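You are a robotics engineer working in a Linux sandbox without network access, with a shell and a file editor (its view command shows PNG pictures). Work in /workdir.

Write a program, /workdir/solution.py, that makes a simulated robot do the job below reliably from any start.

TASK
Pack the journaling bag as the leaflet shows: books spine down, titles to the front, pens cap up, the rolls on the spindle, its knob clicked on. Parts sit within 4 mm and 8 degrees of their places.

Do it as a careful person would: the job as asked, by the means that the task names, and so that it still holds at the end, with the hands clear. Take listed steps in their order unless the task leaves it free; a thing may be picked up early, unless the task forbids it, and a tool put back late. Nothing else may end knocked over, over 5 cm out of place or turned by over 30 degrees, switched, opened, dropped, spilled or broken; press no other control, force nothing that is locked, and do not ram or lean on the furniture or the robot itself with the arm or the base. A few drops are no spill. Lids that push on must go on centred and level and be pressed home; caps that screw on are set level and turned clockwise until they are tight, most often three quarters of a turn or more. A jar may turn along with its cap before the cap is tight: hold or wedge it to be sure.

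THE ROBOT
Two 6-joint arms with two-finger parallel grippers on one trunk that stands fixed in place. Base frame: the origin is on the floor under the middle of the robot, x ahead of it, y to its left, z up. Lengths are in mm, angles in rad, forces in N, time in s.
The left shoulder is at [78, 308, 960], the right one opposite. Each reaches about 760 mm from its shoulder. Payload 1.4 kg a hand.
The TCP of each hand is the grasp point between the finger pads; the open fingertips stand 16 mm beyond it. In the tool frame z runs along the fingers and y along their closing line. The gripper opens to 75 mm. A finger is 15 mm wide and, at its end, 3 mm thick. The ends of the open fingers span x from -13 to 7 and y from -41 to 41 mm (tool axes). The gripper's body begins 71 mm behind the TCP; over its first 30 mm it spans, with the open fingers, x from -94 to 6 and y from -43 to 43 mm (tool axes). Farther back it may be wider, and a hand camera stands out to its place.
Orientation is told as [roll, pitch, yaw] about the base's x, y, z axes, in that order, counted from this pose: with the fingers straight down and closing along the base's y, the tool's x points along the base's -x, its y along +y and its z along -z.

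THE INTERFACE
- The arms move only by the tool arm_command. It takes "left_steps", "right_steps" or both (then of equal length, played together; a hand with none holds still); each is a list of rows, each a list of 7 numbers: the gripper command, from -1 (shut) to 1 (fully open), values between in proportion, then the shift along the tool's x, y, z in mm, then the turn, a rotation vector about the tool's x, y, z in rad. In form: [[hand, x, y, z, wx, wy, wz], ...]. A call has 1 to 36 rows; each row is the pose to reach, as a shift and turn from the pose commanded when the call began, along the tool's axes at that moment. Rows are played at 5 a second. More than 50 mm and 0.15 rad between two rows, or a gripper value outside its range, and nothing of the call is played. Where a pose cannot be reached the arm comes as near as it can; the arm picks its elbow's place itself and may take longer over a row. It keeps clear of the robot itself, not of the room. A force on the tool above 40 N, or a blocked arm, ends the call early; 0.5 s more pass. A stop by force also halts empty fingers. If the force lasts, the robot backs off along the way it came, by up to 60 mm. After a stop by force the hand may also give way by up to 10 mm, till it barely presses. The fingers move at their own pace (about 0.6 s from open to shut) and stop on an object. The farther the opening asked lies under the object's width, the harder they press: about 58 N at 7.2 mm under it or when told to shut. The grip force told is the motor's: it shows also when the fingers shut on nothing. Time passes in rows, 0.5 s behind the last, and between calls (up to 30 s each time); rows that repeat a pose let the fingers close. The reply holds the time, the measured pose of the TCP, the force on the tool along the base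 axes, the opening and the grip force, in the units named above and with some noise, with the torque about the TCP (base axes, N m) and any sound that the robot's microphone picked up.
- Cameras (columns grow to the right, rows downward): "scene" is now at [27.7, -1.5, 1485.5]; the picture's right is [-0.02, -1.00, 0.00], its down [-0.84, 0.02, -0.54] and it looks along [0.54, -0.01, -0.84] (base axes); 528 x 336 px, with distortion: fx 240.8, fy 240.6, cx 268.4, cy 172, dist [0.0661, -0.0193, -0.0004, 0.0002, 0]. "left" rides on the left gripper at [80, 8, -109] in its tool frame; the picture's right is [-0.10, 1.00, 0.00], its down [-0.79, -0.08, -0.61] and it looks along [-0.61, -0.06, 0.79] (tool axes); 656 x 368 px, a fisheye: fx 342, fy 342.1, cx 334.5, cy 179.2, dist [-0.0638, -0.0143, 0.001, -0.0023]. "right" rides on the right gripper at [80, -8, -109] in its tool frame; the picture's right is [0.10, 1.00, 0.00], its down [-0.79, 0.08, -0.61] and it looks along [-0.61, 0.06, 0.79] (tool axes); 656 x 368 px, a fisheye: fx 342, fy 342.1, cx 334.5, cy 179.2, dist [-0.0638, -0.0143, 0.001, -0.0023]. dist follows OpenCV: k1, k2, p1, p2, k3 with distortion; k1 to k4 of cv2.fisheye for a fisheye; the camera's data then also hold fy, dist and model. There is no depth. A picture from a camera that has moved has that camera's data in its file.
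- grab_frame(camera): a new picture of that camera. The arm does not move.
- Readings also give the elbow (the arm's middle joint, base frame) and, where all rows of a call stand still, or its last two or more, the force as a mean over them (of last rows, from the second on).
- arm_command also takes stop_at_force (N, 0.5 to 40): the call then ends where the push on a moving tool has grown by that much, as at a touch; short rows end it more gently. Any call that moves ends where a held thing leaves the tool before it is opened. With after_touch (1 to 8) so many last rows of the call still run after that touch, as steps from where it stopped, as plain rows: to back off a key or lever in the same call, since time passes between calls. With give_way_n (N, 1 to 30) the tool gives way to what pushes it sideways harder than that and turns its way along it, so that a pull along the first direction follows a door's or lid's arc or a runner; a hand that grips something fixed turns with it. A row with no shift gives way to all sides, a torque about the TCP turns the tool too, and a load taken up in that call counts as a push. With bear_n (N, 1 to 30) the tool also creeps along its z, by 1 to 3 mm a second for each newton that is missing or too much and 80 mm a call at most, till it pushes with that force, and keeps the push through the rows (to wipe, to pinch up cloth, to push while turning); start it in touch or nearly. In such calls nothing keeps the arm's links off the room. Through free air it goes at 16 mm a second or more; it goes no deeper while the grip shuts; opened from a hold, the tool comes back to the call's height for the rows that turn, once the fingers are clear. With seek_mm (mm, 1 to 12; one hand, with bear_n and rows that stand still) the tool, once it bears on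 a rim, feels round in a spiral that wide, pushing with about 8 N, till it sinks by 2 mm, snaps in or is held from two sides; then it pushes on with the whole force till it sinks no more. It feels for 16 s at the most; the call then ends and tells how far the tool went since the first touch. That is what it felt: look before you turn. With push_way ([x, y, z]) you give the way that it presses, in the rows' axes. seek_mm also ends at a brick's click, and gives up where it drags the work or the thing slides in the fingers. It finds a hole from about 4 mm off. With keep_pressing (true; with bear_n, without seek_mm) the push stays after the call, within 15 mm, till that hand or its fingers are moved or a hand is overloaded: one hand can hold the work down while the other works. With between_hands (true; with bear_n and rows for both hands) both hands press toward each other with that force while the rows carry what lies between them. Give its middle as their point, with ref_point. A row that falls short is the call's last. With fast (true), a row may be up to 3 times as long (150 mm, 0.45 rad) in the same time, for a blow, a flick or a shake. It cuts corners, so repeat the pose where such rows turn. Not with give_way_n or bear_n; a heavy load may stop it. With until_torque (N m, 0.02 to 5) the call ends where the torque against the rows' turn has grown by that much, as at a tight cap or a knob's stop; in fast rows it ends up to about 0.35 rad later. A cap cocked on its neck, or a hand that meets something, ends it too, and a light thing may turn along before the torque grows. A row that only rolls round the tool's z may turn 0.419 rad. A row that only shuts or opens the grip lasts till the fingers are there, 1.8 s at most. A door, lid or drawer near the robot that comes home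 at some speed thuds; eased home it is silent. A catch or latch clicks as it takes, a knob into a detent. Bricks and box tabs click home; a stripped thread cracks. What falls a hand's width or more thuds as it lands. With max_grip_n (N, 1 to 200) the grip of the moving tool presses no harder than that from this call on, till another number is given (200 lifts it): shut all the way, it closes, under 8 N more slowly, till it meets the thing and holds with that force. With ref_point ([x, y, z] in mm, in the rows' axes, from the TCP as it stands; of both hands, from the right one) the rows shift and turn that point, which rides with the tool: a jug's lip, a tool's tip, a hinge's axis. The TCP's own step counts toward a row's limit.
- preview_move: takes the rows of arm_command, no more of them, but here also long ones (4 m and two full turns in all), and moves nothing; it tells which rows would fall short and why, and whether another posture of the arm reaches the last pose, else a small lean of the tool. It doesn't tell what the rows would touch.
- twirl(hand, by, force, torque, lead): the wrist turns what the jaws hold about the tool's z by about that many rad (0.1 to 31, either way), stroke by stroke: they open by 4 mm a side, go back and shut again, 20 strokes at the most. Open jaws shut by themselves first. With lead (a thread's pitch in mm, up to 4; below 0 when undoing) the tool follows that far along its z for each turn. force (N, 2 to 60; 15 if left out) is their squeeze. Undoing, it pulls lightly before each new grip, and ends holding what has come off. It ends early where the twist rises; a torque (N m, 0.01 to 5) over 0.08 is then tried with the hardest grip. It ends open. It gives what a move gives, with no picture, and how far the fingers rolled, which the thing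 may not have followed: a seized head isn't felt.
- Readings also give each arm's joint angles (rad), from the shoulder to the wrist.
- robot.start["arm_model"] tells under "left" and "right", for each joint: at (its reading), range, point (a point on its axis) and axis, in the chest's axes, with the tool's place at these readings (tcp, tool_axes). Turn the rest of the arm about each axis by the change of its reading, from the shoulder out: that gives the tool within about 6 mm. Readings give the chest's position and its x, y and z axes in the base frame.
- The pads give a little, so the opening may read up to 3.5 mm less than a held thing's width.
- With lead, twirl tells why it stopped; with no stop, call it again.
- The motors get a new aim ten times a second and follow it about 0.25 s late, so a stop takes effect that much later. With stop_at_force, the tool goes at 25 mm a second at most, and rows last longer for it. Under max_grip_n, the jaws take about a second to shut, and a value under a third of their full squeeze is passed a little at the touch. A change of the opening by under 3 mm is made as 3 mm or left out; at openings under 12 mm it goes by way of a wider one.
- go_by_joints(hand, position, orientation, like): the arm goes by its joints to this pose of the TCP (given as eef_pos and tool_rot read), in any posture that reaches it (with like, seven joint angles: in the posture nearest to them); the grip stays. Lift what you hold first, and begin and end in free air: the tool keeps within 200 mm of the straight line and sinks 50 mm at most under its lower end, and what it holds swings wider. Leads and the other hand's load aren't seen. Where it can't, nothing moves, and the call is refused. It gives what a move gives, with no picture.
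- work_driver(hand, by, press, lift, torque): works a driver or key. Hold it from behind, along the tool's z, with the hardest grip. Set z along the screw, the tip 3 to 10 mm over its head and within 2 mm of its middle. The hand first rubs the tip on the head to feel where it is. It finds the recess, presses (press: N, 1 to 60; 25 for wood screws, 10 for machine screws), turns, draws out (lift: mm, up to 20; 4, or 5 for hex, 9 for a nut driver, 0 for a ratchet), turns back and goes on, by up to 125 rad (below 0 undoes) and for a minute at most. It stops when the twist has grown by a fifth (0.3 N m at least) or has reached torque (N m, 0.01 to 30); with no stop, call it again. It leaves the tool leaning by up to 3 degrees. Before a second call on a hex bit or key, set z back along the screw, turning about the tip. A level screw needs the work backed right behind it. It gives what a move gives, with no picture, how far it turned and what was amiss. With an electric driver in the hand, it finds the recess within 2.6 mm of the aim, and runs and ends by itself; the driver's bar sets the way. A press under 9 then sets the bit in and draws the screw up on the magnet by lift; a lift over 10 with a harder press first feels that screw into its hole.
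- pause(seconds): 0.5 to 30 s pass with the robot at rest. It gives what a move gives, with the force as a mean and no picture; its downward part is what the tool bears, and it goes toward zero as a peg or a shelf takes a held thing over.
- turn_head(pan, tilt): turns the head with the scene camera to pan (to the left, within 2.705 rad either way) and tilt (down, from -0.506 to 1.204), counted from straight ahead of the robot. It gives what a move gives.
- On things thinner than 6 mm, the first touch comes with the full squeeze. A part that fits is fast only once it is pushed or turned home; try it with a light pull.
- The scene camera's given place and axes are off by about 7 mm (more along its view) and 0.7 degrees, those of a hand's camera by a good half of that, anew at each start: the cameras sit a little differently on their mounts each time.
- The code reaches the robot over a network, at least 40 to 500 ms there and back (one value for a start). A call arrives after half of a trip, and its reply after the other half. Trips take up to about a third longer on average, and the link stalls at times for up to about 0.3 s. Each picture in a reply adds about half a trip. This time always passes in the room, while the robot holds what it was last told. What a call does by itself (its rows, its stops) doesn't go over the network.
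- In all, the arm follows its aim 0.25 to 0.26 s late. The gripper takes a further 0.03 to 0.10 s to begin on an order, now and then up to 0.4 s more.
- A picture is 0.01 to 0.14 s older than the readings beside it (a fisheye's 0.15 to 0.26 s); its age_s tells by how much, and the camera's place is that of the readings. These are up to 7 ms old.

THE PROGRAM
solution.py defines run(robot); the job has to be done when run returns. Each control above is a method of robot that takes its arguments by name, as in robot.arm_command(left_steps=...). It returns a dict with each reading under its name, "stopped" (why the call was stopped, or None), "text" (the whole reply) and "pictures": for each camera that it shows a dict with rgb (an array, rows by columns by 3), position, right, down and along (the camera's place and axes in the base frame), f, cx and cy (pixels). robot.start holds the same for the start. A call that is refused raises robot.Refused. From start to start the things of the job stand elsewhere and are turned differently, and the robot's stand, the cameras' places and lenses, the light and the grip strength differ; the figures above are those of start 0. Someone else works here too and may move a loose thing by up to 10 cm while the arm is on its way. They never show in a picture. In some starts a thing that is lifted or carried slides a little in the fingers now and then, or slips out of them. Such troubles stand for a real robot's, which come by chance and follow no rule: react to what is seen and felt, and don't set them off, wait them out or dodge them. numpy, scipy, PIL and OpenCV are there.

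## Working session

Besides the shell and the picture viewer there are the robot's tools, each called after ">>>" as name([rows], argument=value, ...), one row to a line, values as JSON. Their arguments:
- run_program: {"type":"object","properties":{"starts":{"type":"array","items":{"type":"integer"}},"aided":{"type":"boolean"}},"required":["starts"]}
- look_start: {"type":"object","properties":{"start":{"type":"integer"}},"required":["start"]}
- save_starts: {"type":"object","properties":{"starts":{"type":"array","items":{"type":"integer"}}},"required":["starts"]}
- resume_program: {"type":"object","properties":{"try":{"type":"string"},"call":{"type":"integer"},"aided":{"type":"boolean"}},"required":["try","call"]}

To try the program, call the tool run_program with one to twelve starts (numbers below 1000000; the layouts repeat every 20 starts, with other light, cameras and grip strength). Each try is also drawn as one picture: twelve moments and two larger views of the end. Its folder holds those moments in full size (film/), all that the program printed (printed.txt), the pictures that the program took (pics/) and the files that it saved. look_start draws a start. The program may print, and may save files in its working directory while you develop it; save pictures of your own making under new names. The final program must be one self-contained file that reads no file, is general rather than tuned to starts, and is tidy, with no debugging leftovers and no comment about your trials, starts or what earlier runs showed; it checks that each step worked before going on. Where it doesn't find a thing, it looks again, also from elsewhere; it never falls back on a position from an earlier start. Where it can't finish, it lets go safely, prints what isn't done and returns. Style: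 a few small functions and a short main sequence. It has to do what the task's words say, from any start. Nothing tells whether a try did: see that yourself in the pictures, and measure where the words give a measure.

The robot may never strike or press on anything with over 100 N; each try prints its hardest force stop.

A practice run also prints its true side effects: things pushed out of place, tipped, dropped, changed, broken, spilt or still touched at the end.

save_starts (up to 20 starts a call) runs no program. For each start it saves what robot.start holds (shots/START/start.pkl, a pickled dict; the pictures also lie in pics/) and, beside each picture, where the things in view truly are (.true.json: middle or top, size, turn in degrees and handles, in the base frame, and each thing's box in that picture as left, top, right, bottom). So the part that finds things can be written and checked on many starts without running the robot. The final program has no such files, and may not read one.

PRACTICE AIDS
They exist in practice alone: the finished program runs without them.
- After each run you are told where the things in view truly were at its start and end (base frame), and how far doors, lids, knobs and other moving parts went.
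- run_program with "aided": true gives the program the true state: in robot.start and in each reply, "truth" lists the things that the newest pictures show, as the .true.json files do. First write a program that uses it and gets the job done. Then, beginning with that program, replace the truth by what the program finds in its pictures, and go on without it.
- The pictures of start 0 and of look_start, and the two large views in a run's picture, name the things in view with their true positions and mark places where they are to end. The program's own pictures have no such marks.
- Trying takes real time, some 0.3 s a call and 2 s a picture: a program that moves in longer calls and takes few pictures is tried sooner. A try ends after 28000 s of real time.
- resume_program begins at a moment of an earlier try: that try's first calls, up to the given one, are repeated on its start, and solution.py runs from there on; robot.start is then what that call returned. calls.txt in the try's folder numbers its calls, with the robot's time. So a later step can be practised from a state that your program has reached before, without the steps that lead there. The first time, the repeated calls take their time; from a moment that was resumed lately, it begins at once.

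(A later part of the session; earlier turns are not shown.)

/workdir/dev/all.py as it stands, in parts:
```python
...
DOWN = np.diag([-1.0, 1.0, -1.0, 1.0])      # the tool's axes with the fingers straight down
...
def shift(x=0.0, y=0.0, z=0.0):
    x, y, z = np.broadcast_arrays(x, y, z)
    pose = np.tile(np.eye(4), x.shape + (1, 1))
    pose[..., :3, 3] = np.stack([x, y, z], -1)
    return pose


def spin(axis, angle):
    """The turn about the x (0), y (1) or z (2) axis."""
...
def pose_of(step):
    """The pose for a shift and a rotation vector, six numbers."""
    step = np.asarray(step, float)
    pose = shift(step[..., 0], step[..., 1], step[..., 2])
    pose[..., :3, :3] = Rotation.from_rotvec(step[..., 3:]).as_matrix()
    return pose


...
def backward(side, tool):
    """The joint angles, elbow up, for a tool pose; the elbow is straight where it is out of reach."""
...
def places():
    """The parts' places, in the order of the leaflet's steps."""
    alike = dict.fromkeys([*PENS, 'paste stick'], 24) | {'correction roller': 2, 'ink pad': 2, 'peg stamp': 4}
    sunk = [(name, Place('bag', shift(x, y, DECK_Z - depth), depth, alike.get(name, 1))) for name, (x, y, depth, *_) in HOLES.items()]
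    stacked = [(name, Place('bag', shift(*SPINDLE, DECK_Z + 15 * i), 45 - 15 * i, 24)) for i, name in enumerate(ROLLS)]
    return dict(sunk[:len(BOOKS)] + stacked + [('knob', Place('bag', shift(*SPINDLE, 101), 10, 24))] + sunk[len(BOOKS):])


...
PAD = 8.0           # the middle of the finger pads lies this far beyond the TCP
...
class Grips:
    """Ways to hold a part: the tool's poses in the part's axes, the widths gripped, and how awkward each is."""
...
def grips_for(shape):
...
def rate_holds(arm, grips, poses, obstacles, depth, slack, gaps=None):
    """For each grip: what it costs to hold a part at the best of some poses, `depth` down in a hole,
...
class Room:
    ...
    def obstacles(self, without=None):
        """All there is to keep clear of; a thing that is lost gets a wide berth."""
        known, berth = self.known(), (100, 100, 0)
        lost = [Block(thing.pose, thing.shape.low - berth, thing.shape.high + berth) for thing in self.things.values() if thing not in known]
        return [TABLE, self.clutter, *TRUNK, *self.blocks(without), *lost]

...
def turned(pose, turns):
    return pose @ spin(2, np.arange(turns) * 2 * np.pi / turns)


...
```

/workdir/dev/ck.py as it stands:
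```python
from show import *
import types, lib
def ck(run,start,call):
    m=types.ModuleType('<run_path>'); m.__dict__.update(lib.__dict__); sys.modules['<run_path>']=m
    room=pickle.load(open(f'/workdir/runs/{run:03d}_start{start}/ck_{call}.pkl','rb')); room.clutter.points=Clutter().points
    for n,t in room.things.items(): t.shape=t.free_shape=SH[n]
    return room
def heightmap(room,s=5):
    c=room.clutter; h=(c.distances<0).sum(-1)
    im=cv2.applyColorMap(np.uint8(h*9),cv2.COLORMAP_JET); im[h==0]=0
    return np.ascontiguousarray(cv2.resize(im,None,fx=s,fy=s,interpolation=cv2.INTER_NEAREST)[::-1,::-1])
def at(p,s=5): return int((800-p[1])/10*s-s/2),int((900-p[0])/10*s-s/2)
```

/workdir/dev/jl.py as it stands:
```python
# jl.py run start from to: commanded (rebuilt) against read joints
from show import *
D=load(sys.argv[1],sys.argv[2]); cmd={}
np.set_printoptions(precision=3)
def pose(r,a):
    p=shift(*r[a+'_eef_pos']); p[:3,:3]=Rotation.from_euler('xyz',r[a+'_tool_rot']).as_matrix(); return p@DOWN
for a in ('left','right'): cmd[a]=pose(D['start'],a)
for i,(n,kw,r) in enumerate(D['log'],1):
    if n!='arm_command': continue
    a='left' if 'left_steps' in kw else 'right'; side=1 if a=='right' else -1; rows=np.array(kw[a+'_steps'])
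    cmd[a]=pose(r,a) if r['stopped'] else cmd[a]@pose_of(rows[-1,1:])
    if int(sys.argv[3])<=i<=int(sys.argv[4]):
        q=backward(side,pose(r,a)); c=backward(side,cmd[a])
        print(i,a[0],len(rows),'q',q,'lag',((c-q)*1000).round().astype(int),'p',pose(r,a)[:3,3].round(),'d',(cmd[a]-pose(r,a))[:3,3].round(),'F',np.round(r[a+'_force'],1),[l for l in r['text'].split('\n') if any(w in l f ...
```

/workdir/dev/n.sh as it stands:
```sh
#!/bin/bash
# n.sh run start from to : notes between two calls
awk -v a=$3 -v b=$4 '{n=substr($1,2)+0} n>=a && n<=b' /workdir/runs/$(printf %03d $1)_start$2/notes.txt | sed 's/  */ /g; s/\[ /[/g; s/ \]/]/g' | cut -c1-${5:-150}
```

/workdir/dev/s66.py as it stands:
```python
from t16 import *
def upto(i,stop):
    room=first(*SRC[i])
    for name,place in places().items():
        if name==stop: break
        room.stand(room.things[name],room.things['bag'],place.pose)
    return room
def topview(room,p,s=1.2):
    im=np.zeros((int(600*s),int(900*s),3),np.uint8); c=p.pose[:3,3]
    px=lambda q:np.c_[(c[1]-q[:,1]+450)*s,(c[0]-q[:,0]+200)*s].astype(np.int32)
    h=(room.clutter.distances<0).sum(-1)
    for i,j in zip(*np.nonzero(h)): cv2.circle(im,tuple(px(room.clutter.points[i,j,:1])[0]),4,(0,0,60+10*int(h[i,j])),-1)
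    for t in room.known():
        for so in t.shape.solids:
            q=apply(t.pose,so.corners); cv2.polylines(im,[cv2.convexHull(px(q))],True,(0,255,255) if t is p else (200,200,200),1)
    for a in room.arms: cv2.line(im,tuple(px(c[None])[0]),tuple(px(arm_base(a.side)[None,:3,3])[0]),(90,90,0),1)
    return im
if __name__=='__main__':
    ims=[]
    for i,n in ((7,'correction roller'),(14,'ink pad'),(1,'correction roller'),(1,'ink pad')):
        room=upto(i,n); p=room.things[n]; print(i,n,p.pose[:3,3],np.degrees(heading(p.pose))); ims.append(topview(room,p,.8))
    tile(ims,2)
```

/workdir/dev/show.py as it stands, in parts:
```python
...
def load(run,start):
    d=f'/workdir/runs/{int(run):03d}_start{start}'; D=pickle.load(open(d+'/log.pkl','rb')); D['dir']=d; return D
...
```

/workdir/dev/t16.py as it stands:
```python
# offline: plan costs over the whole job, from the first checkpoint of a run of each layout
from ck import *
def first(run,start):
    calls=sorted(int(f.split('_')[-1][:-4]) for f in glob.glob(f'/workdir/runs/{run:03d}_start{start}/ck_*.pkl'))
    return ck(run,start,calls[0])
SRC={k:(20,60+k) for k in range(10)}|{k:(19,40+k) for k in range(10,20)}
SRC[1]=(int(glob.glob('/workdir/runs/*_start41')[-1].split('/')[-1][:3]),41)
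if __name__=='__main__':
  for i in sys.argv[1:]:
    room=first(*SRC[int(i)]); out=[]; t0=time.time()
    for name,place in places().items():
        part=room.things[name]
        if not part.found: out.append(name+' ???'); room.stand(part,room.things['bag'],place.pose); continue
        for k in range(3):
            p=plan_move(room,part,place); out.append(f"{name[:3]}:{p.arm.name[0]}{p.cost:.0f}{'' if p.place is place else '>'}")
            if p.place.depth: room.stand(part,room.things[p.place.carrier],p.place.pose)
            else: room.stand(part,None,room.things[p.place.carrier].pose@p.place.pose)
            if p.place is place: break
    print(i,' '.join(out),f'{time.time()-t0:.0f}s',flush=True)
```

View /workdir/v/a.png

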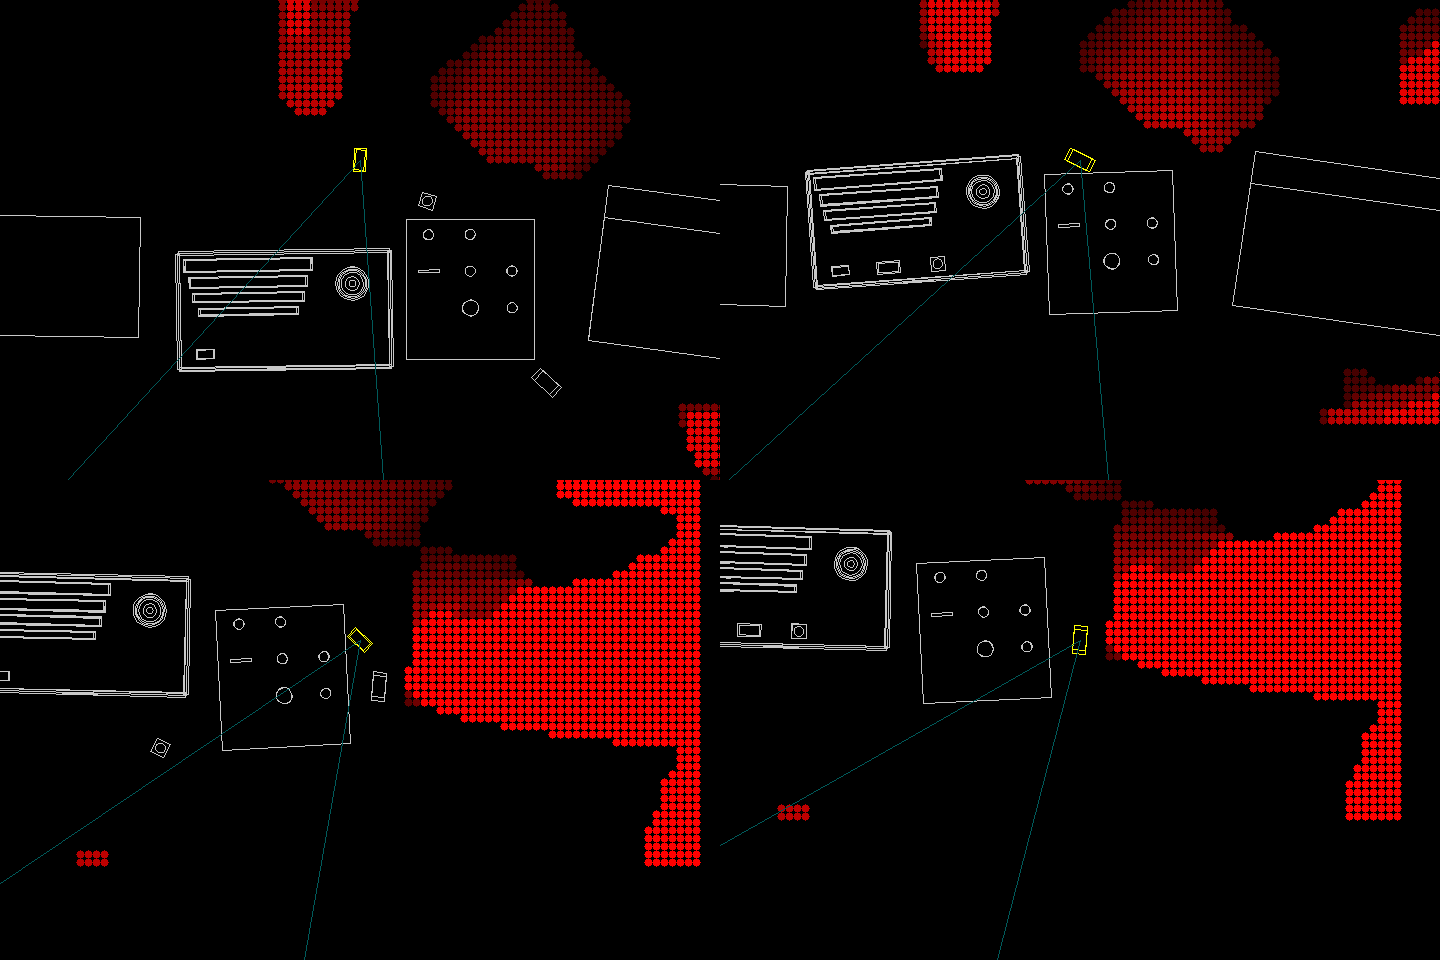

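```bash
cd /workdir/dev; export OMP_NUM_THREADS=1 OPENBLAS_NUM_THREADS=1; cat > s67.py <<'E'
from s66 import *
for i,n in ((7,'correction roller'),(14,'ink pad'),(1,'correction roller'),(12,'ink pad'),(9,'ink pad')):
    room=upto(i,n); p=room.things[n]; g=grips_for(p.shape); print(i,n)
    for arm in room.arms:
      rows=[]
      for roll in (-.3,-.15,0,.15,.3):
        row=[]
        for yaw in (-.6,-.45,-.3,-.15,0,.15,.3,.45,.6):
            poses=g.poses@shift(z=PAD)@spin(0,roll)@shift(z=-PAD)
            G=Grips(spin(2,yaw)@poses,g.widths+abs(np.sin(yaw))*15+abs(np.sin(roll))*15,g.costs)
            c=rate_holds(arm,G,turned(p.pose,places()[n].turns),room.obstacles(p),0,12)[0]+g.costs
            row.append(min(c.min(),999))
        rows.append(row)
      if np.min(rows)<999: print(arm.name); print(np.round(rows).astype(int))
E
python s67.py
```

```text
7 correction roller
right
[[  7 118 561   2   2   2   1   1   6]
 [ 51   5  88   4   4   2   3   3   3]
 [130   7   4   6 798  55   2   4   4]
 [246  81   3   3   3   3   3   2   2]
 [ 44  39   5   1   2   2   1   1   1]]
14 ink pad
right
[[143 119   4   5   6  51  50  58  48]
 [ 40  51  65  36  37  53  56  43 118]
 [ 44  38   7  43  45  85  60  63  42]
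 [  5   5   6   5   3  42  47  76  95]
 [ 55  37  49   6   6   5  35  41 122]]
1 correction roller
right
[[16 16 16 16 16 16 16 16 16]
 [ 7 16 16 16 16 16 16 16 10]
 [ 3  5 13 13 17 16  8  4  2]
 [ 3  4 18 13  7  5  5  4  3]
 [ 2  5 20 17  4  9 17 17 17]]
12 ink pad
left
[[ 46  57 131 557 999  71  20  13   7]
 [ 39  40  56 255 999 999 999 999 474]
 [ 42   6   6  44 506 999 999 999 999]
 [543  41   5   4   5 112 999 999 999]
 [141  45  39   6   3  38  46  73   4]]
right
[[ 3  3  3  3  4  3  3  4  3]
 [ 2  2  2  3  4  6  3  2  2]
 [ 4  4  4 14  4  2  1  1  1]
 [ 2 16  9  3  2  1  1  1  1]
 [ 1  1  3  4  3  2  2  1  1]]
9 ink pad
left
[[  5   2   2   1   1   1   2 134  93]
 [804   4   3   3   2   1   1   6 152]
 [999 499 999   8   4   3   2   2  40]
 [454 999   5   3 999   6   4   4   4]
 [ 17   6   3   1 579 999   9   8   5]]
right
[[  1   1   1   1   2   1   0   0   0]
 [  2   1   1   3   2   1   0   0   1]
 [  3   1   1   1   2   1   1   2   2]
 [  2   3   1   1   1   1   1   1   1]
 [  2 103   2   1   0   0   0   1   1]]
```

```bash
cd /workdir/dev; export OMP_NUM_THREADS=1 OPENBLAS_NUM_THREADS=1; python jl.py 20 68 228 246 | cut -c1-220; ../dev/n.sh 20 68 222 250; cat > s68.py <<'E'
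from show import *
np.set_printoptions(precision=3)
def pose(r,a):
    p=shift(*r[a+'_eef_pos']); p[:3,:3]=Rotation.from_euler('xyz',r[a+'_tool_rot']).as_matrix(); return p@DOWN
out=[]
for f in sorted(glob.glob('/workdir/runs/0[12][09]*/log.pkl')):
    try: D=pickle.load(open(f,'rb'))
    except Exception: continue
    if not isinstance(D,dict) or 'log' not in D or D['log'][0] is None or '010_' in f: continue
    cmd={a:pose(D['start'],a) for a in ('left','right')}
    for i,(n,kw,r) in enumerate(D['log'],1):
        if n!='arm_command': continue
        a='left' if 'left_steps' in kw else 'right'; side=1 if a=='right' else -1; rows=np.array(kw[a+'_steps'])
        Q=backward(side,cmd[a]@pose_of(rows[:,1:])); bad='out of reach' in r['text']
        out.append((Q[:,2].min(),f.split('/')[-2],i,bad,Q[Q[:,2].argmin()],backward(side,pose(r,a))[2],Q[-1,2]))
        if bad: print('BAD',f.split('/')[-2],i,len(Q),Q[:3],Q[-1]); break
        cmd[a]=pose(r,a) if r['stopped'] else cmd[a]@pose_of(rows[-1,1:])
out.sort(key=lambda e:e[0])
for e in out[:25]: print(e[1:4],e[4],f'{e[5]:.3f} {e[6]:.3f}')
print(sum(e[0]<.6 for e in out),len(out))
E
python s68.py
```

```text
228 l 13 q [ 0.849  1.064  0.996 -0.05   1.431  0.003] lag [-4 50 27 67 11 -8] p [ 500. -235.  884.] d [-10.  19. -57.] F [-2.6  2.1  7.9] []
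229 l 16 q [ 0.867  1.244  0.525  0.389  1.476 -0.048] lag [ 4 32 24 72 10 -6] p [ 501. -240.  886.] d [-14.  15. -44.] F [ 3.7 -3.6  5.6] []
230 l 12 q [ 0.867  1.286  0.441  0.433  1.473 -0.05 ] lag [ 7 49 -3 -7  3 -5] p [ 502. -242.  885.] d [ -5.  -0. -31.] F [-4.5  5.7  3.2] []
231 l 6 q [ 0.869  1.277  0.467  0.414  1.477 -0.048] lag [  6  72  29 -44   0  -6] p [ 501. -243.  884.] d [ -6.   1. -53.] F [-5.8  8.9  9.4] []
232 l 6 q [ 0.869  1.283  0.492  0.332  1.474 -0.049] lag [ 7 73 37 -2  5 -4] p [ 507. -250.  884.] d [-12.   8. -65.] F [-2.3  3.8  9.3] []
233 l 6 q [ 0.87   1.282  0.514  0.29   1.475 -0.049] lag [ 6 86 39  3  5 -4] p [ 509. -253.  883.] d [-14.  11. -76.] F [-3.5  6.  11.3] []
234 l 6 q [ 0.869  1.283  0.535  0.24   1.474 -0.049] lag [  7 100  33  23   8  -3] p [ 512. -256.  882.] d [-17.  14. -87.] F [-3.7  5.1 12.5] []
235 l 6 q [ 0.87   1.301  0.515  0.23   1.476 -0.049] lag [  6 102  61   5   7  -3] p [ 514. -259.  880.] d [-18.  18. -98.] F [-6.5  9.6 14.8] []
236 l 12 q [ 0.868  1.271  0.514  0.308  1.476 -0.05 ] lag [  0  -6 -29 107   0  -5] p [ 509. -251.  887.] d [-8. 10. -3.] F [ 2.9 -4.9 -2.5] []
237 l 3 q [ 0.867  1.278  0.52   0.301  1.475 -0.05 ] lag [  1 -12 -35 114   0  -5] p [ 509. -250.  881.] d [-8.  9.  3.] F [ 1.2 -2.1 -0.2] ['left hand out of reach, approached as far as the arm can: row 1 (row 1: the a
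238 l 8 q [ 0.862  1.073  0.825  0.094  1.474 -0.051] lag [   0  118 -318  252   -2   -4] p [ 508. -244.  926.] d [ 3. -4. 12.] F [-0.6 -0.3  0.4] []
239 l 19 q [-0.01   0.425  1.41   0.491  1.478 -0.005] lag [  30   68 -243  225   64  -11] p [586. 290. 998.] d [ 3. -5. 29.] F [ 2.8 -0.2  0.3] []
240 l 19 q [-1.053 -0.117  1.863  1.182  1.517 -0.045] lag [  78   15 -226  196   83   54] p [189. 513. 995.] d [ 6. -5. 53.] F [0.5 0.5 1.4] []
241 l 7 q [-1.143 -0.191  1.841  1.201  1.422 -0.114] lag [  93    7 -258  191   87   66] p [ 180.  515. 1018.] d [ 9. -8. 62.] F [ 0.1 -0.3 -2. ] []
242 l 5 q [-1.054 -0.114  1.86   1.181  1.52  -0.058] lag [  89   11 -224  197   92   73] p [188. 514. 994.] d [ 7. -7. 53.] F [-0.3  0.9  0.9] []
243 l 7 q [-1.141 -0.194  1.842  1.197  1.43  -0.123] lag [  91   13 -260  193   83   62] p [ 179.  516. 1018.] d [ 9. -7. 62.] F [ 0.4  0.7 -0.7] []
244 l 5 q [-1.056 -0.112  1.859  1.184  1.521 -0.061] lag [  90    9 -223  194   92   76] p [188. 514. 994.] d [ 8. -7. 53.] F [0.2 0.8 1.3] []
245 l 7 q [-1.142 -0.193  1.844  1.198  1.433 -0.125] lag [  91   14 -264  195   80   61] p [ 178.  516. 1017.] d [10. -7. 62.] F [-0.1  0.9 -0.3] []
246 l 5 q [-1.061 -0.12   1.865  1.183  1.519 -0.067] lag [  95   17 -229  195   93   81] p [186. 514. 995.] d [10. -7. 53.] F [-1.  -0.1  1.3] []
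[222] look l knob:0.44/255/1.6
[222] taken 16.3 [-0.6 -0.1 4. 0.4 0.3 0.2]
[222] insertion cost 1.8 gap 0
[224] look l bag:0.52/592/1.6 block:0.62/234/0.4 knob:0.40/237/1.0 leafle:0.06>0.43/228/5.7 ink pa:0.71/70/0.6
[226] look l bag:0.46/561/0.8 block:0.44>0.48/71/1.5 knob:0.40/261/0.2 leafle:0.04>0.38/189/5.6 ink pa:0.47/62/0.1
[226] hover [-3.2 -3.2] [-8. -8.] xyz [-1.7 -4.4 -0.6] deg [7.5 -7.2 -0.] F [2.5 -3.3 -0.1]
[227] push [-3.2 -3.2 -2. 1. 0. 0. -5.] xyz [-1.9 -4.4 -10.2] deg [7.4 -8. -0.] F [2.1 -3.3 4.4]
[228] push [0. 0. -2. 1. 1.4 2.6 -5.] xyz [-1.8 -2.8 -10.8] deg [6.7 -7.5 0.1] F [-2.6 2.1 7.9]
[229] push [0. 0. -9. 0. 0. 0. -4.] xyz [-1.5 -1.9 -9.3] deg [0.9 -0.7 -0.1] F [3.7 -3.6 5.6]
[229] ENTER knob True (0.18, 4.5, 5.0, 3.0, 0.75, 1.0)
[230] slide -35 [-0.2 0.4 -9.8] [-4.5 5.7 3.2]
[231] slide -47 [-0.7 -0.1 -11.5] [-5.8 8.9 9.4]
[232] slide -59 [5.2 -7.6 -12.3] [-2.3 3.8 9.3]
[233] slide -71 [7.4 -10.3 -13.3] [-3.5 6. 11.3]
[234] slide -83 [10.3 -13.9 -14.4] [-3.7 5.1 12.5]
[235] TEXT heard: snap
[235] slide -95 [12.7 -16.1 -16.1] [-6.5 9.6 14.8]
[236] slide -14 [6.3 -8.7 -9.3] [2.9 -4.9 -2.5]
[236] CLICK True xyz [6.2 10.7 -9.] deg [4.3 -2.2 -0.4] F [2.9 -4.9 -2.5]
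[238] PACKED knob [0. 0. 0.] [0. 0.]
[238] ===== eraser
[238] PLAN eraser right 1.4 w22 [-0. -2.1 53.7] [0. 0.3 -1.] bag [-99.8 -53.8]
[240] MISHAP the left arm is held up
[241] slide 80 [-9.4 2.7 22.3] [0.1 -0.3 -2.]
[241] PLAN eraser right 1.4 w22 [-0. -2.1 53.7] [0. 0.3 -1.] bag [-99.8 -53.8]
[242] MISHAP the left arm is held up
[243] slide 80 [-8.4 1.6 23.] [0.4 0.7 -0.7]
[243] PLAN eraser right 1.4 w22 [-0. -2.1 53.7] [0. 0.3 -1.] bag [-99.8 -53.8]
[244] MISHAP the left arm is held up
[245] slide 80 [-8.8 1.5 22.2] [-0.1 0.9 -0.3]
[245] PLAN eraser right 1.4 w22 [-0. -2.1 53.7] [0. 0.3 -1.] bag [-99.8 -53.8]
[246] MISHAP the left arm is held up
[247] slide 80 [-9. 2.7 20.6] [0.1 -0.1 -0.5]
[247] PLAN eraser right 1.4 w22 [-0. -2.1 53.7] [0. 0.3 -1.] bag [-99.8 -53.8]
[248] MISHAP the left arm is held up
[249] slide 80 [-8.1 2.5 21.7] [-0.4 -0.3 -0.2]
[249] PLAN eraser right 1.4 w22 [-0. -2.1 53.7] [0. 0.3 -1.] bag [-99.8 -53.8]
[250] MISHAP the left arm is held up
BAD 020_start65 301 9 [[ 0.777 -0.1    2.398  0.802  1.725 -1.943]
 [ 0.781 -0.08   2.416  0.769  1.729 -1.939]
 [ 0.782 -0.053  2.446  0.712  1.729 -1.938]] [ 0.784  0.093  2.546  0.467  1.729 -1.936]
BAD 020_start68 237 3 [[ 0.868  1.265  0.485  0.415  1.476 -0.055]
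 [ 0.868  1.265  0.485  0.415  1.476 -0.055]
 [ 0.868  1.265  0.485  0.415  1.476 -0.055]] [ 0.868  1.265  0.485  0.415  1.476 -0.055]
('020_start62', 204, False) [0.847 1.177 0.427 1.182 1.6   0.192] 0.467 0.427
('020_start62', 167, False) [0.836 1.188 0.427 1.188 1.542 0.175] 0.472 0.427
('020_start65', 222, False) [ 0.864  1.189  0.428  1.204  1.491 -0.162] 0.459 0.428
('019_start59', 168, False) [0.8   1.146 0.429 1.235 1.59  0.103] 0.601 0.618
('020_start62', 200, False) [0.859 1.241 0.43  1.151 1.606 0.193] 0.448 0.430
('019_start54', 271, False) [ 0.303  1.056  0.431  1.098  1.204 -0.602] 0.560 0.515
('019_start55', 767, False) [ 0.616  0.946  0.431  1.25   1.503 -0.226] 1.668 1.685
('019_start54', 269, False) [0.107 1.083 0.431 1.224 1.103 0.668] 0.586 0.560
('020_start68', 99, False) [ 0.896  1.02   0.431  1.308  1.413 -0.503] 0.858 0.859
('020_start67', 82, False) [ 0.58   1.119  0.431  1.121  1.005 -0.822] 1.011 1.015
('019_start55', 766, False) [ 0.618  1.039  0.433  1.215  1.504 -0.226] 0.517 0.477
('020_start61', 79, False) [ 0.383  1.093  0.433  1.412  1.172 -1.238] 0.549 0.556
('020_start60', 94, False) [ 0.579  1.242  0.433  0.974  1.061 -0.724] 0.447 0.433
('020_start60', 96, False) [ 0.579  1.242  0.433  0.974  1.061 -0.724] 0.431 0.433
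('019_start54', 256, False) [ 0.304  1.071  0.434  1.094  1.206 -0.601] 0.579 0.477
('020_start62', 206, False) [0.856 1.207 0.435 1.163 1.615 0.192] 0.472 0.470
('020_start69', 313, False) [ 0.398  1.155  0.435  1.315  1.241 -1.047] 1.561 1.573
('020_start61', 108, False) [ 0.388  1.09   0.436  1.43   1.175 -1.223] 0.566 0.545
('020_start69', 381, False) [ 0.937  1.082  0.436  1.162  1.423 -0.31 ] 1.280 1.285
('020_start67', 135, False) [ 0.07   1.275  0.437  1.267  0.343 -1.381] 0.472 0.437
('020_start60', 50, False) [ 0.747  1.096  0.438  1.25   1.292 -0.647] 0.524 0.536
('020_start66', 181, False) [0.851 1.067 0.438 1.042 1.731 0.276] 2.433 2.432
('020_start60', 114, False) [ 0.134  1.282  0.438  1.355  0.423 -1.524] 0.496 0.534
('019_start55', 722, False) [0.628 0.86  0.438 1.251 1.613 0.026] 1.678 1.689
('020_start68', 230, False) [ 0.874  1.335  0.439  0.426  1.477 -0.055] 0.441 0.439
921 5807
```

```bash
cd /workdir; for f in runs/020_start6?/notes.txt runs/019_start5?/notes.txt; do echo $f; awk '/===== knob/{p=1} /===== eraser/{p=0} p' $f | grep "taken\|hover\|push\|CLICK\|snap\|MISHAP\|PLAN" | sed 's/  */ /g; s/\[ /[/g; s/ \]/]/g; s/deg \[[^]]*\]//; s/push \[[^]]*\]/push/' | cut -c1-100 | head -22; done | head -230
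```

```text
runs/020_start60/notes.txt
[235] PLAN knob left 5.1 w17 [-0. 0. 24.8] [0. -0. -1.] rack [60. -38.5]
[243] taken 16.8 [1.2 0.2 1.4 -0. 0.4 -0.1]
[269] MISHAP the knob does not go in
[302] MISHAP the knob does not go in
[335] MISHAP the knob does not go in
[368] MISHAP the knob does not go in
[385] MISHAP the knob is not where it was
[393] PLAN knob right 1.9 w17 [-2.4 -4.2 23.1] [0.3 0.5 -0.8] bag [85. 32.]
[405] taken 16.3 [-0.2 0.1 -2.4 0.1 0.7 0.3]
[409] hover [-2.1 2.1] [-8. 8.] xyz [1.1 1.7 9.]  F [-1.8 -1.6 -1.]
[410] push xyz [-2.1 2.9 -0.8]  F [-1.1 0.7 4.2]
[411] push xyz [-1.2 2.6 -0.7]  F [1.1 0.7 4.7]
[412] push xyz [-1.2 3. -1.4]  F [-0.3 -0.2 8.8]
[415] hover [3.2 3.2] [8. 8.] xyz [2.3 3.5 9.6]  F [-2.8 -0.8 -1.]
[416] push xyz [3.8 3.4 -1.6]  F [-0.1 -0.9 5.6]
[417] push xyz [-1.1 -0.3 -2.4]  F [3.1 -1.6 8.8]
[418] push xyz [0.1 -3.3 -8.3]  F [0. -0.4 4.]
[420] TEXT heard: snap
[421] CLICK True xyz [0.4 -1.9 -8.6]  F [-2. -1. -3.7]
runs/020_start61/notes.txt
runs/020_start62/notes.txt
[232] PLAN knob left 1.3 w17 [-0. -4. 23.7] [0. 0.5 -0.9] bag [85. 32.]
[239] taken 16.9 [2.7 -0.1 3.6 -0.1 0.8 -0.2]
[243] hover [-0. -4.5] [-0. -11.3] xyz [-0.1 -4.7 9.3]  F [2.1 -2.1 -0.1]
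[244] push xyz [-0.6 -5.9 -2.6]  F [0.5 -0.6 2.3]
[245] push xyz [-1.1 -2.7 -7.4]  F [-1.6 1.9 4.5]
[246] push xyz [-1.6 -3.4 -8.5]  F [-1. 0.5 6.9]
[249] TEXT heard: snap
[250] CLICK True xyz [-0.6 -2.5 -8.1]  F [-2.6 2.6 -2.6]
runs/020_start63/notes.txt
[179] PLAN knob left 1.1 w17 [0.5 -2. 24.5] [-0.1 0.2 -1.] bag [85. 32.]
[187] taken 16.8 [0.3 0. 3. -0. 0.4 -0.3]
[191] hover [-3.2 -3.2] [-8. -8.] xyz [-0.1 -1.9 11.4]  F [3.3 -3.4 0.5]
[192] push xyz [-2.5 -3.1 -1.8]  F [1. -0.8 2.1]
[193] push xyz [0.6 -0.9 -6.5]  F [1.5 -0.3 4.4]
[194] push xyz [-0.7 -1.5 -9.5]  F [0.9 -0.7 7.8]
[197] TEXT heard: snap
[198] CLICK True xyz [-0. -0.9 -10.1]  F [-3.6 2.3 0.6]
runs/020_start64/notes.txt
runs/020_start65/notes.txt
[253] PLAN knob left 1.3 w17 [1. -3.9 23.7] [-0.1 0.5 -0.9] bag [85. 32.]
[260] taken 16.5 [0.4 -0.1 2.5 0.1 1.2 0.1]
[264] hover [-3. 0.] [-11.3 0.] xyz [-0.3 0.3 10.2]  F [0.2 -1.4 0.5]
[265] push xyz [-4. -0.1 -2.4]  F [0.4 0. 6.]
[266] push xyz [-2.4 0.1 -2.]  F [-1.5 2.2 3.5]
[267] push xyz [-2.8 1.1 -1.5]  F [0.9 -1. 8.5]
[270] hover [-4.5 0.] [-11.3 0.] xyz [-2.8 -1.7 8.6]  F [-1.9 1. -1.7]
[271] push xyz [-5.8 0.6 -2.]  F [-0.6 -0.2 4.4]
[272] push xyz [-0.5 -0.2 -1.4]  F [2.7 0.7 4.3]
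[273] push xyz [-0.9 -0.2 -9.5]  F [0.9 0.2 7.]
[276] TEXT heard: snap
[277] CLICK True xyz [-0.2 0.1 -9.4]  F [-2. 2.3 -3.6]
runs/020_start66/notes.txt
[180] PLAN knob left 1.3 w17 [-2. 3.5 23.7] [0.2 -0.4 -0.9] bag [85. 32.]
[187] taken 16.8 [0.2 0. -0.4 -0.2 0.6 -0.2]
[191] hover [0. 3.] [0. 11.3] xyz [-0.3 2.3 11.3]  F [2.1 -2.5 0.]
[192] push xyz [-0.8 4.2 -5.1]  F [-1.1 0.6 5.8]
[193] push xyz [-0.3 0.9 -9.7]  F [0.3 -0.4 4.3]
[194] push xyz [0.2 0.7 -10.4]  F [2.1 -1.3 4.]
[198] TEXT heard: snap
[199] CLICK True xyz [-0.9 -0. -10.9]  F [-4.3 5.3 -3.8]
runs/020_start67/notes.txt
[241] PLAN knob right 2.7 w17 [-4.5 -4.5 21.7] [0.6 0.6 -0.6] bag [85. 32.]
[243] MISHAP the knob is not where it was
[248] PLAN knob right 2.7 w17 [-4.5 -4.5 21.7] [0.6 0.6 -0.6] bag [85. 32.]
[261] MISHAP the grip on the knob has failed
[267] PLAN knob right 2.6 w17 [-4.5 -4.5 21.7] [0.6 0.6 -0.6] bag [85. 32.]
[282] taken 16.3 [-0.8 -0.2 1.9 0. 0.8 0.]
[286] hover [3. -0.] [11.3 -0.] xyz [4.5 0.1 10.5]  F [-0.9 0.3 -0.8]
[287] push xyz [4. -1.6 -2.3]  F [-0.5 0.7 4.]
[288] push xyz [2.9 -1.1 -2.4]  F [-0.9 -0.6 5.2]
[289] push xyz [3. -0. -2.2]  F [-1.6 -1.3 7.4]
[292] hover [2.1 2.1] [8. 8.] xyz [-0.5 3.1 10.7]  F [-2. 0. 1.2]
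[293] push xyz [1.8 1.4 -1.1]  F [-0.2 0.3 3.1]
[294] push xyz [2.6 1.4 -1.3]  F [1.1 -0.5 3.6]
[295] push xyz [1.7 2.2 -2.3]  F [-1. -1.5 8.3]
[298] hover [0. 3.] [0. 11.3] xyz [-3.7 3.3 9.4]  F [0.9 0. 0.]
[299] push xyz [0.2 2.4 -2.1]  F [-0.4 0.1 6.7]
[300] push xyz [1.7 -0. -2.5]  F [2.6 1.1 8.5]
[301] push xyz [1.8 1. -1.6]  F [0. 0.2 5.5]
[304] hover [4.5 -0.] [11.3 -0.] xyz [1.5 0.9 12.4]  F [1.7 0. -1.1]
[305] push xyz [5.7 -2.2 -3.]  F [1.1 -0.8 6.9]
[306] push xyz [3.8 -1.2 -3.2]  F [-1. -2.5 7.]
[307] push xyz [4.8 1. -2.7]  F [-0.8 -0.7 7.5]
runs/020_start68/notes.txt
[214] PLAN knob left 3.2 w17 [-3.2 -5.5 21.7] [0.4 0.7 -0.6] bag [85. 32.]
[222] taken 16.3 [-0.6 -0.1 4. 0.4 0.3 0.2]
[226] hover [-3.2 -3.2] [-8. -8.] xyz [-1.7 -4.4 -0.6]  F [2.5 -3.3 -0.1]
[227] push xyz [-1.9 -4.4 -10.2]  F [2.1 -3.3 4.4]
[228] push xyz [-1.8 -2.8 -10.8]  F [-2.6 2.1 7.9]
[229] push xyz [-1.5 -1.9 -9.3]  F [3.7 -3.6 5.6]
[235] TEXT heard: snap
[236] CLICK True xyz [6.2 10.7 -9.]  F [2.9 -4.9 -2.5]
runs/020_start69/notes.txt
[205] PLAN knob left 1.0 w17 [-1.8 -1. 24.5] [0.2 0.1 -1.] bag [85. 32.]
[208] MISHAP the knob is not where it was
[211] PLAN knob left 1.0 w17 [-1.8 -1. 24.5] [0.2 0.1 -1.] bag [85. 32.]
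[218] taken 16.6 [-0.2 0.1 0.9 0. -0.5 0.3]
[222] hover [3.2 -3.2] [8. -8.] xyz [4.5 -1.3 13.2]  F [-1.4 2.9 -1.6]
[223] push xyz [6.1 -5.1 -3.2]  F [-1.3 1.3 5.6]
[224] push xyz [3.7 -2.3 -3.2]  F [-1.2 -3.4 7.4]
[225] push xyz [4.5 -3.5 -1.9]  F [0.4 -1.9 5.7]
[228] hover [-0. -3.] [-0. -11.3] xyz [1.7 -1.9 9.1]  F [1.4 -2. 0.5]
[229] push xyz [1.2 -3.9 -1.5]  F [-0.9 -0.9 2.5]
[230] push xyz [-0.3 -1.4 -1.9]  F [-0.4 -1.4 4.]
[231] push xyz [-0.3 -0.5 -9.]  F [-0.6 0.3 5.7]
[234] TEXT heard: snap
[235] CLICK True xyz [0.3 -0.7 -9.7]  F [-2.6 2.6 -4.7]
runs/019_start50/notes.txt
runs/019_start51/notes.txt
[175] PLAN knob left 1.3 w17 [1. -3.9 23.7] [-0.1 0.5 -0.9] bag [85. 32.]
[182] taken 16.4 [0.7 0. 1.5 -0.2 1.3 -0.3]
[192] TEXT heard: snap
[193] CLICK True xyz [1.2 -0.8 -9.2]  F [-2.2 2.6 -4.3]
runs/019_start52/notes.txt
[186] PLAN knob left 1.0 w17 [-1.8 1. 24.5] [0.2 -0.1 -1.] bag [85. 32.]
[193] taken 16.6 [1.1 0.2 1.4 -0.1 -0.2 -0.1]
[202] TEXT heard: snap
[203] CLICK True xyz [-1.6 -2. -11.6]  F [-3.8 2.5 -5.8]
[206] PLAN knob right 1.0 w17 [-0. -0. 24.8] [0. -0. -1.] bag [85. 32.]
[215] taken 16.4 [-1.8 0.2 2.7 -0.1 -1. -0.4]
[218] MISHAP the bag is not where it was
[228] MISHAP the bag is not to be seen
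[236] MISHAP the bag is not to be seen
[244] MISHAP the bag is not to be seen
[252] MISHAP the bag is not to be seen
runs/019_start53/notes.txt
[180] PLAN knob left 1.6 w17 [-4.2 2.4 23.1] [0.5 -0.3 -0.8] bag [85. 32.]
[187] taken 16.6 [1.1 0.1 0.5 0.1 1.1 0.]
[198] TEXT heard: snap
[199] CLICK True xyz [-2. -0.7 -9.4]  F [-1.7 1.4 -4.2]
runs/019_start54/notes.txt
[188] PLAN knob left 1.8 w17 [-2.8 -4.9 22.5] [0.4 0.6 -0.7] bag [85. 32.]
[195] taken 16.2 [2. -0.1 1.3 -0.2 0.7 -0.1]
[197] MISHAP the bag is not where it was
[215] TEXT heard: snap
[216] CLICK True xyz [3.7 1.3 -9.5]  F [-1.3 1.2 -4.]
runs/019_start55/notes.txt
[203] PLAN knob left 1.0 w17 [0.5 -0.9 24.7] [-0.1 0.1 -1.] bag [85. 32.]
[205] MISHAP the knob is not where it was
[208] PLAN knob left 1.0 w17 [0.5 -0.9 24.7] [-0.1 0.1 -1.] bag [85. 32.]
[215] taken 16.8 [-0. -0.1 -0.5 0. 0.9 -0.1]
[224] TEXT heard: snap
[225] CLICK True xyz [-1.1 -0.4 -5.8]  F [-0.3 4.9 -4.2]
runs/019_start56/notes.txt
[187] PLAN knob left 1.0 w17 [1. -1.8 24.5] [-0.1 0.2 -1.] bag [85. 32.]
[194] taken 16.5 [1.2 0.1 4.1 -0. 1.4 -0.1]
[195] MISHAP the knob has slipped out
[199] PLAN knob left 1.0 w17 [1. -1.8 24.5] [-0.1 0.2 -1.] bag [85. 32.]
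[206] taken 16.5 [1.1 0.1 3.9 -0. 1.1 -0.]
[222] TEXT heard: snap
[223] CLICK True xyz [1.4 -0. -9.2]  F [-1.6 2.4 -1.5]
runs/019_start57/notes.txt
[181] PLAN knob left 1.1 w17 [0.5 -2. 24.5] [-0.1 0.2 -1.] bag [85. 32.]
[188] taken 16.8 [-1.1 -0.1 2.7 -0. 1. -0.1]
[199] TEXT heard: snap
[200] CLICK True xyz [-0.3 -0.6 -10.8]  F [-2.7 3.5 0.5]
[203] PLAN knob right 1.0 w17 [0. -0. 24.8] [0. 0. -1.] bag [85. 32.]
[212] taken 16.8 [-2.1 0.1 -0.3 -0. -0.4 -0.1]
[215] MISHAP the bag is not where it was
[225] MISHAP the bag is not to be seen
[233] MISHAP the bag is not to be seen
[241] MISHAP the bag is not to be seen
[249] MISHAP the bag is not to be seen
runs/019_start58/notes.txt
runs/019_start59/notes.txt
[194] PLAN knob left 1.3 w17 [-2.7 1.5 24.2] [0.3 -0.2 -0.9] bag [85. 32.]
[201] taken 16.5 [2.2 0.2 1.4 0. 0.7 0.1]
[211] TEXT heard: snap
[212] CLICK True xyz [1. -0.3 -11.8]  F [-2.6 2.1 -1.2]
[215] PLAN knob right 1.0 w17 [-0.9 0.5 24.7] [0.1 -0.1 -1.] bag [85. 32.]
[226] taken 16.5 [0. 0. 1.3 0.1 0. 0.]
[228] MISHAP the bag is not where it was
[238] MISHAP the bag is not to be seen
[246] MISHAP the bag is not to be seen
[254] MISHAP the bag is not to be seen
[262] MISHAP the bag is not to be seen
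```

```bash
cd /workdir/dev; export OMP_NUM_THREADS=1 OPENBLAS_NUM_THREADS=1; cat > s69.py <<'E'
from show import *
np.set_printoptions(precision=3)
def pose(r,a):
    p=shift(*r[a+'_eef_pos']); p[:3,:3]=Rotation.from_euler('xyz',r[a+'_tool_rot']).as_matrix(); return p@DOWN
out=[]
for f in sorted(glob.glob('/workdir/runs/0[12][09]*/log.pkl')):
    try: D=pickle.load(open(f,'rb'))
    except Exception: continue
    if not isinstance(D,dict) or 'log' not in D or D['log'][0] is None or '010_' in f: continue
    cmd={a:pose(D['start'],a) for a in ('left','right')}
    for i,(n,kw,r) in enumerate(D['log'],1):
        if n!='arm_command': continue
        a='left' if 'left_steps' in kw else 'right'; side=1 if a=='right' else -1; rows=np.array(kw[a+'_steps'])
        if 'out of reach' in r['text'] or r['stopped']: break
        cmd[a]=cmd[a]@pose_of(rows[-1,1:]); c=backward(side,cmd[a]); q=backward(side,pose(r,a))
        if i<len(D['log']) and D['log'][i][0]=='grab_frame': out.append(np.r_[c,(c-q)*1000,int(f.split('/')[-2][-2:]),i,r[a+'_force']])
out=np.array(out); np.set_printoptions(precision=0)
for lo,hi in ((.4,.47),(.47,.55),(.55,.7),(.7,1),(1,1.5),(1.5,3)):
    m=(out[:,2]>lo)&(out[:,2]<=hi); print(lo,hi,m.sum(),'mean',out[m,6:12].mean(0),'sd',out[m,6:12].std(0),'p99',np.percentile(abs(out[m,6:12]),99,axis=0))
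np.set_printoptions(precision=2)
m=np.argsort(-abs(out[:,8]))[:25]
for e in out[m]: print(e[12:14].astype(int),e[:6],e[6:12].round().astype(int),e[14:])
E
python s69.py
```

```text
0.4 0.47 39 mean [ 0.  5. -7.  4.  0.  1.] sd [ 3. 17. 33. 18.  7.  5.] p99 [ 7. 34. 83. 40. 18. 11.]
0.47 0.55 106 mean [ 1.  6. -7.  3. -1.  0.] sd [ 3. 21. 27. 19.  6.  5.] p99 [ 7. 56. 69. 56. 15. 11.]
0.55 0.7 184 mean [ 0. -3. -2. -2. -2. -1.] sd [ 4. 18. 19. 17.  9.  6.] p99 [13. 38. 53. 61. 32. 13.]
0.7 1 457 mean [ 0. -1. -4.  0. -0. -0.] sd [ 4. 17. 13. 12.  9.  6.] p99 [11. 36. 35. 39. 31. 14.]
1 1.5 846 mean [ 0. -4.  0. -2. -0. -1.] sd [ 4. 16. 12. 10.  9.  7.] p99 [ 9. 31. 28. 29. 18. 14.]
1.5 3 715 mean [-1. -2.  2. -2. -1. -0.] sd [ 4. 14.  9.  9.  8.  6.] p99 [ 9. 29. 20. 18. 15. 13.]
[ 55 141] [0.77 1.07 0.47 1.09 2.2  0.89] [ -1 -34  90 -43   5  -2] [-2.3  1.7 -0.9]
[ 68 223] [ 0.87  1.21  0.48  0.43  1.49 -0.07] [  6  57 -82  45  -5  -6] [-1.8  1.5 -0.3]
[ 54 104] [ 0.39  0.92  0.46  1.24  0.87 -0.93] [  3  16 -71  13  -4   2] [-0.7  0.  -2.9]
[ 59 166] [0.8  1.09 0.49 1.18 1.59 0.1 ] [  3  45 -69  33  -2  -2] [-0.8  1.   0. ]
[ 62 138] [0.93 1.04 0.64 1.07 1.96 0.71] [  4 -33  60 -41   4   1] [ 1.2 -0.8  0.4]
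[ 64 121] [ 0.45  1.01  0.49  1.33  1.25 -0.83] [  0 -42  58 -36  -5   7] [ 2.1 -1.5  0.2]
[ 65 120] [ 0.64  0.68  0.76  1.41  1.34 -0.9 ] [  6  22 -58  13   9   5] [-1.7  0.9 -3. ]
[ 65 220] [ 0.86  1.09  0.48  1.19  1.49 -0.18] [  3  42 -56  32   0  -4] [-0.2  0.8  0.1]
[68 94] [ 0.9   1.1   0.57  1.17  1.41 -0.5 ] [  3 -37  54 -25   6   3] [1.3 2.3 1. ]
[ 67 129] [ 0.08  1.31  0.47  1.18  0.37 -1.37] [ -1  15 -54  29  10 -11] [-3.5 -0.3 -0.1]
[ 67 152] [0.01 1.27 0.56 1.31 1.55 1.84] [ -1  33 -53  25   5   3] [-4.1  0.2 -0.1]
[54 77] [ 0.55  1.    0.54  1.3   1.25 -0.9 ] [  1   8 -52  28  -3  -2] [-0.4 -0.2 -1.3]
[ 63 353] [ 0.93  0.93  0.49  1.43  1.56 -0.21] [  2 -36  52 -43  -5  -3] [3.1 3.1 1.4]
[60 91] [ 0.58  1.22  0.46  0.98  1.06 -0.73] [  3  34 -52  33   9  -1] [-3.4 -2.1  0.3]
[65 80] [ 0.75  0.77  0.81  1.44  1.47 -0.82] [  5  30 -51  14   8   4] [-1.8  1.6 -0.7]
[64 74] [ 0.55  1.05  0.51  1.41  1.4  -0.76] [  2  36 -50  22   3   2] [-2.3  1.5 -1.9]
[ 67 126] [ 0.08  1.31  0.49  1.17  0.36 -1.36] [  4  38 -50  25   6  -4] [-1.7 -0.7  0.7]
[ 67 115] [ 0.55  1.12  0.47  1.05  0.88 -0.84] [ -2 -18  49 -31  -7   2] [ 3.3 -1.7  0.6]
[ 55 123] [0.75 1.01 0.48 1.35 1.9  1.01] [  2   3 -49  26   6   2] [ 2.7 -1.9 -0.5]
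[ 67 163] [0.01 1.3  0.47 1.34 1.54 1.83] [ -2   0 -48  30  -2  -2] [-0.4  0.5 -0.4]
[54 68] [ 0.55  0.97  0.46  1.4   1.25 -0.89] [  5  21 -48  19   6   6] [ 3.1 -1.8 -0.6]
[ 59 132] [0.35 0.99 0.67 1.44 1.15 1.76] [  2  18 -47  14 -18  -1] [-4.2  1.6 -2.9]
[ 66 112] [ 0.56  0.66  0.75  1.24  1.2  -0.97] [ -4 -49  47 -52  -2   0] [ 2.6 -1.4 -0.5]
[ 53 423] [0.78 0.94 0.48 1.33 1.76 0.64] [  3  33 -47  31   6   4] [-0.4  0.3  0.1]
[ 53 151] [0.85 1.08 0.53 0.9  1.85 0.4 ] [  2 -13  47 -32  -4  -1] [-2.   2.3  0.1]
```

```bash
cd /workdir/dev; export OMP_NUM_THREADS=1 OPENBLAS_NUM_THREADS=1; cat s62.py; ../dev/n.sh 20 64 0 60 | grep -v "look" | head -40; grep "found .* roll \|MISSING" ../runs/0{19,20}_start*/notes.txt | wc -l; cat s60.py
```

```text
from kd import *
V,scene=kviews(20,64); ims=[]
scene=[x for n,x in V[-1].sc.items() if 'roll' not in n.split() and n!='knob']
for v in V: v.screen(scene)
for at in ((384,392),(548,441),(470,414)):
    p=np.array([(*at,TABLE_Z+8)]); w=[v.sharpness(p)[0] for v in V[:16]]
    for i in np.argsort(w)[::-1][:6]:
        v=V[i]; q=apply(inverse(v.pose),p); c=v.project(q)[0]; r=int(342*55/np.linalg.norm(q))
        im=cv2.resize(cv2.getRectSubPix(v.picture['rgb'][...,::-1].copy(),(2*r,2*r),tuple(map(float,c))),(200,200),interpolation=cv2.INTER_CUBIC)[::-1,::-1].copy()
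        sc=[appraise([v],SH[n],on_table(*at,0),scene)[0]*(w[i]+.1)/max(w[i],1e-3) for n in ROLLS]
        cv2.putText(im,f'{v.call} {w[i]:.2f} '+' '.join(f'{s:.2f}' for s in sc),(2,12),0,.42,(0,255,255),1); ims.append(im)
tile(ims,6)
[52] appraise 16 40 0.52 [343.7 -195.2]
[52] appraise 16 33 0.64 [329.9 -250.7]
[52] appraise 16 33 0.59 [329.2 -250.7]
[52] appraise 16 33 0.57 [338.7 -118.1]
[52] appraise 16 22 0.57 [469. 411.3]
[52] appraise 16 22 0.32 [547.4 437.6]
[52] appraise 16 22 0.25 [383.9 392.3]
[52] appraise 16 22 0.32 [548.8 437.1]
[55] appraise 1 22 0.30 [548.5 440.8]
[57] appraise 1 22 0.39 [548.5 442.]
[57] retrace 16 0.52 [385.7 394.5]
[57] retrace 16 0.35 [341.3 -132.6]
[57] retrace 16 0.39 [562.7 -359.1]
[57] retrace 16 0.39 [477.9 538.9]
[57] appraise 16 22 0.28 [478. 538.3]
[57] retrace 16 0.28 [670. -273.3]
[59] retrace 1 0.47 [392.1 397.3]
70
from kd import *
from ck import ck
for run,s in [(19,58),(19,55),(19,50),(19,53),(19,57)]:
    V,scene=kviews(run,s); first=min(int(f.split('_')[-1][:-4]) for f in glob.glob(f'/workdir/runs/{run:03d}_start{s}/ck_*.pkl'))
    room=ck(run,s,first); k=room.things['knob']; k.found=False; t0=time.time()
    class Stop(Exception): pass
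    def look_at(p,*a,**kw): print('   closer look at',p); raise Stop
    room.look_at=look_at
    oj=room.judge; out=[]
    def judge(*a): r=oj(*a); out.append(r[0]); return r
    room.judge=judge
    try: room.find_parts([k],V)
    except Stop: pass
    print(s,KN[s%20],k.found,k.pose[:3,3],np.sort(out)[::-1][:4],f'{time.time()-t0:.1f}s',len(V))
```

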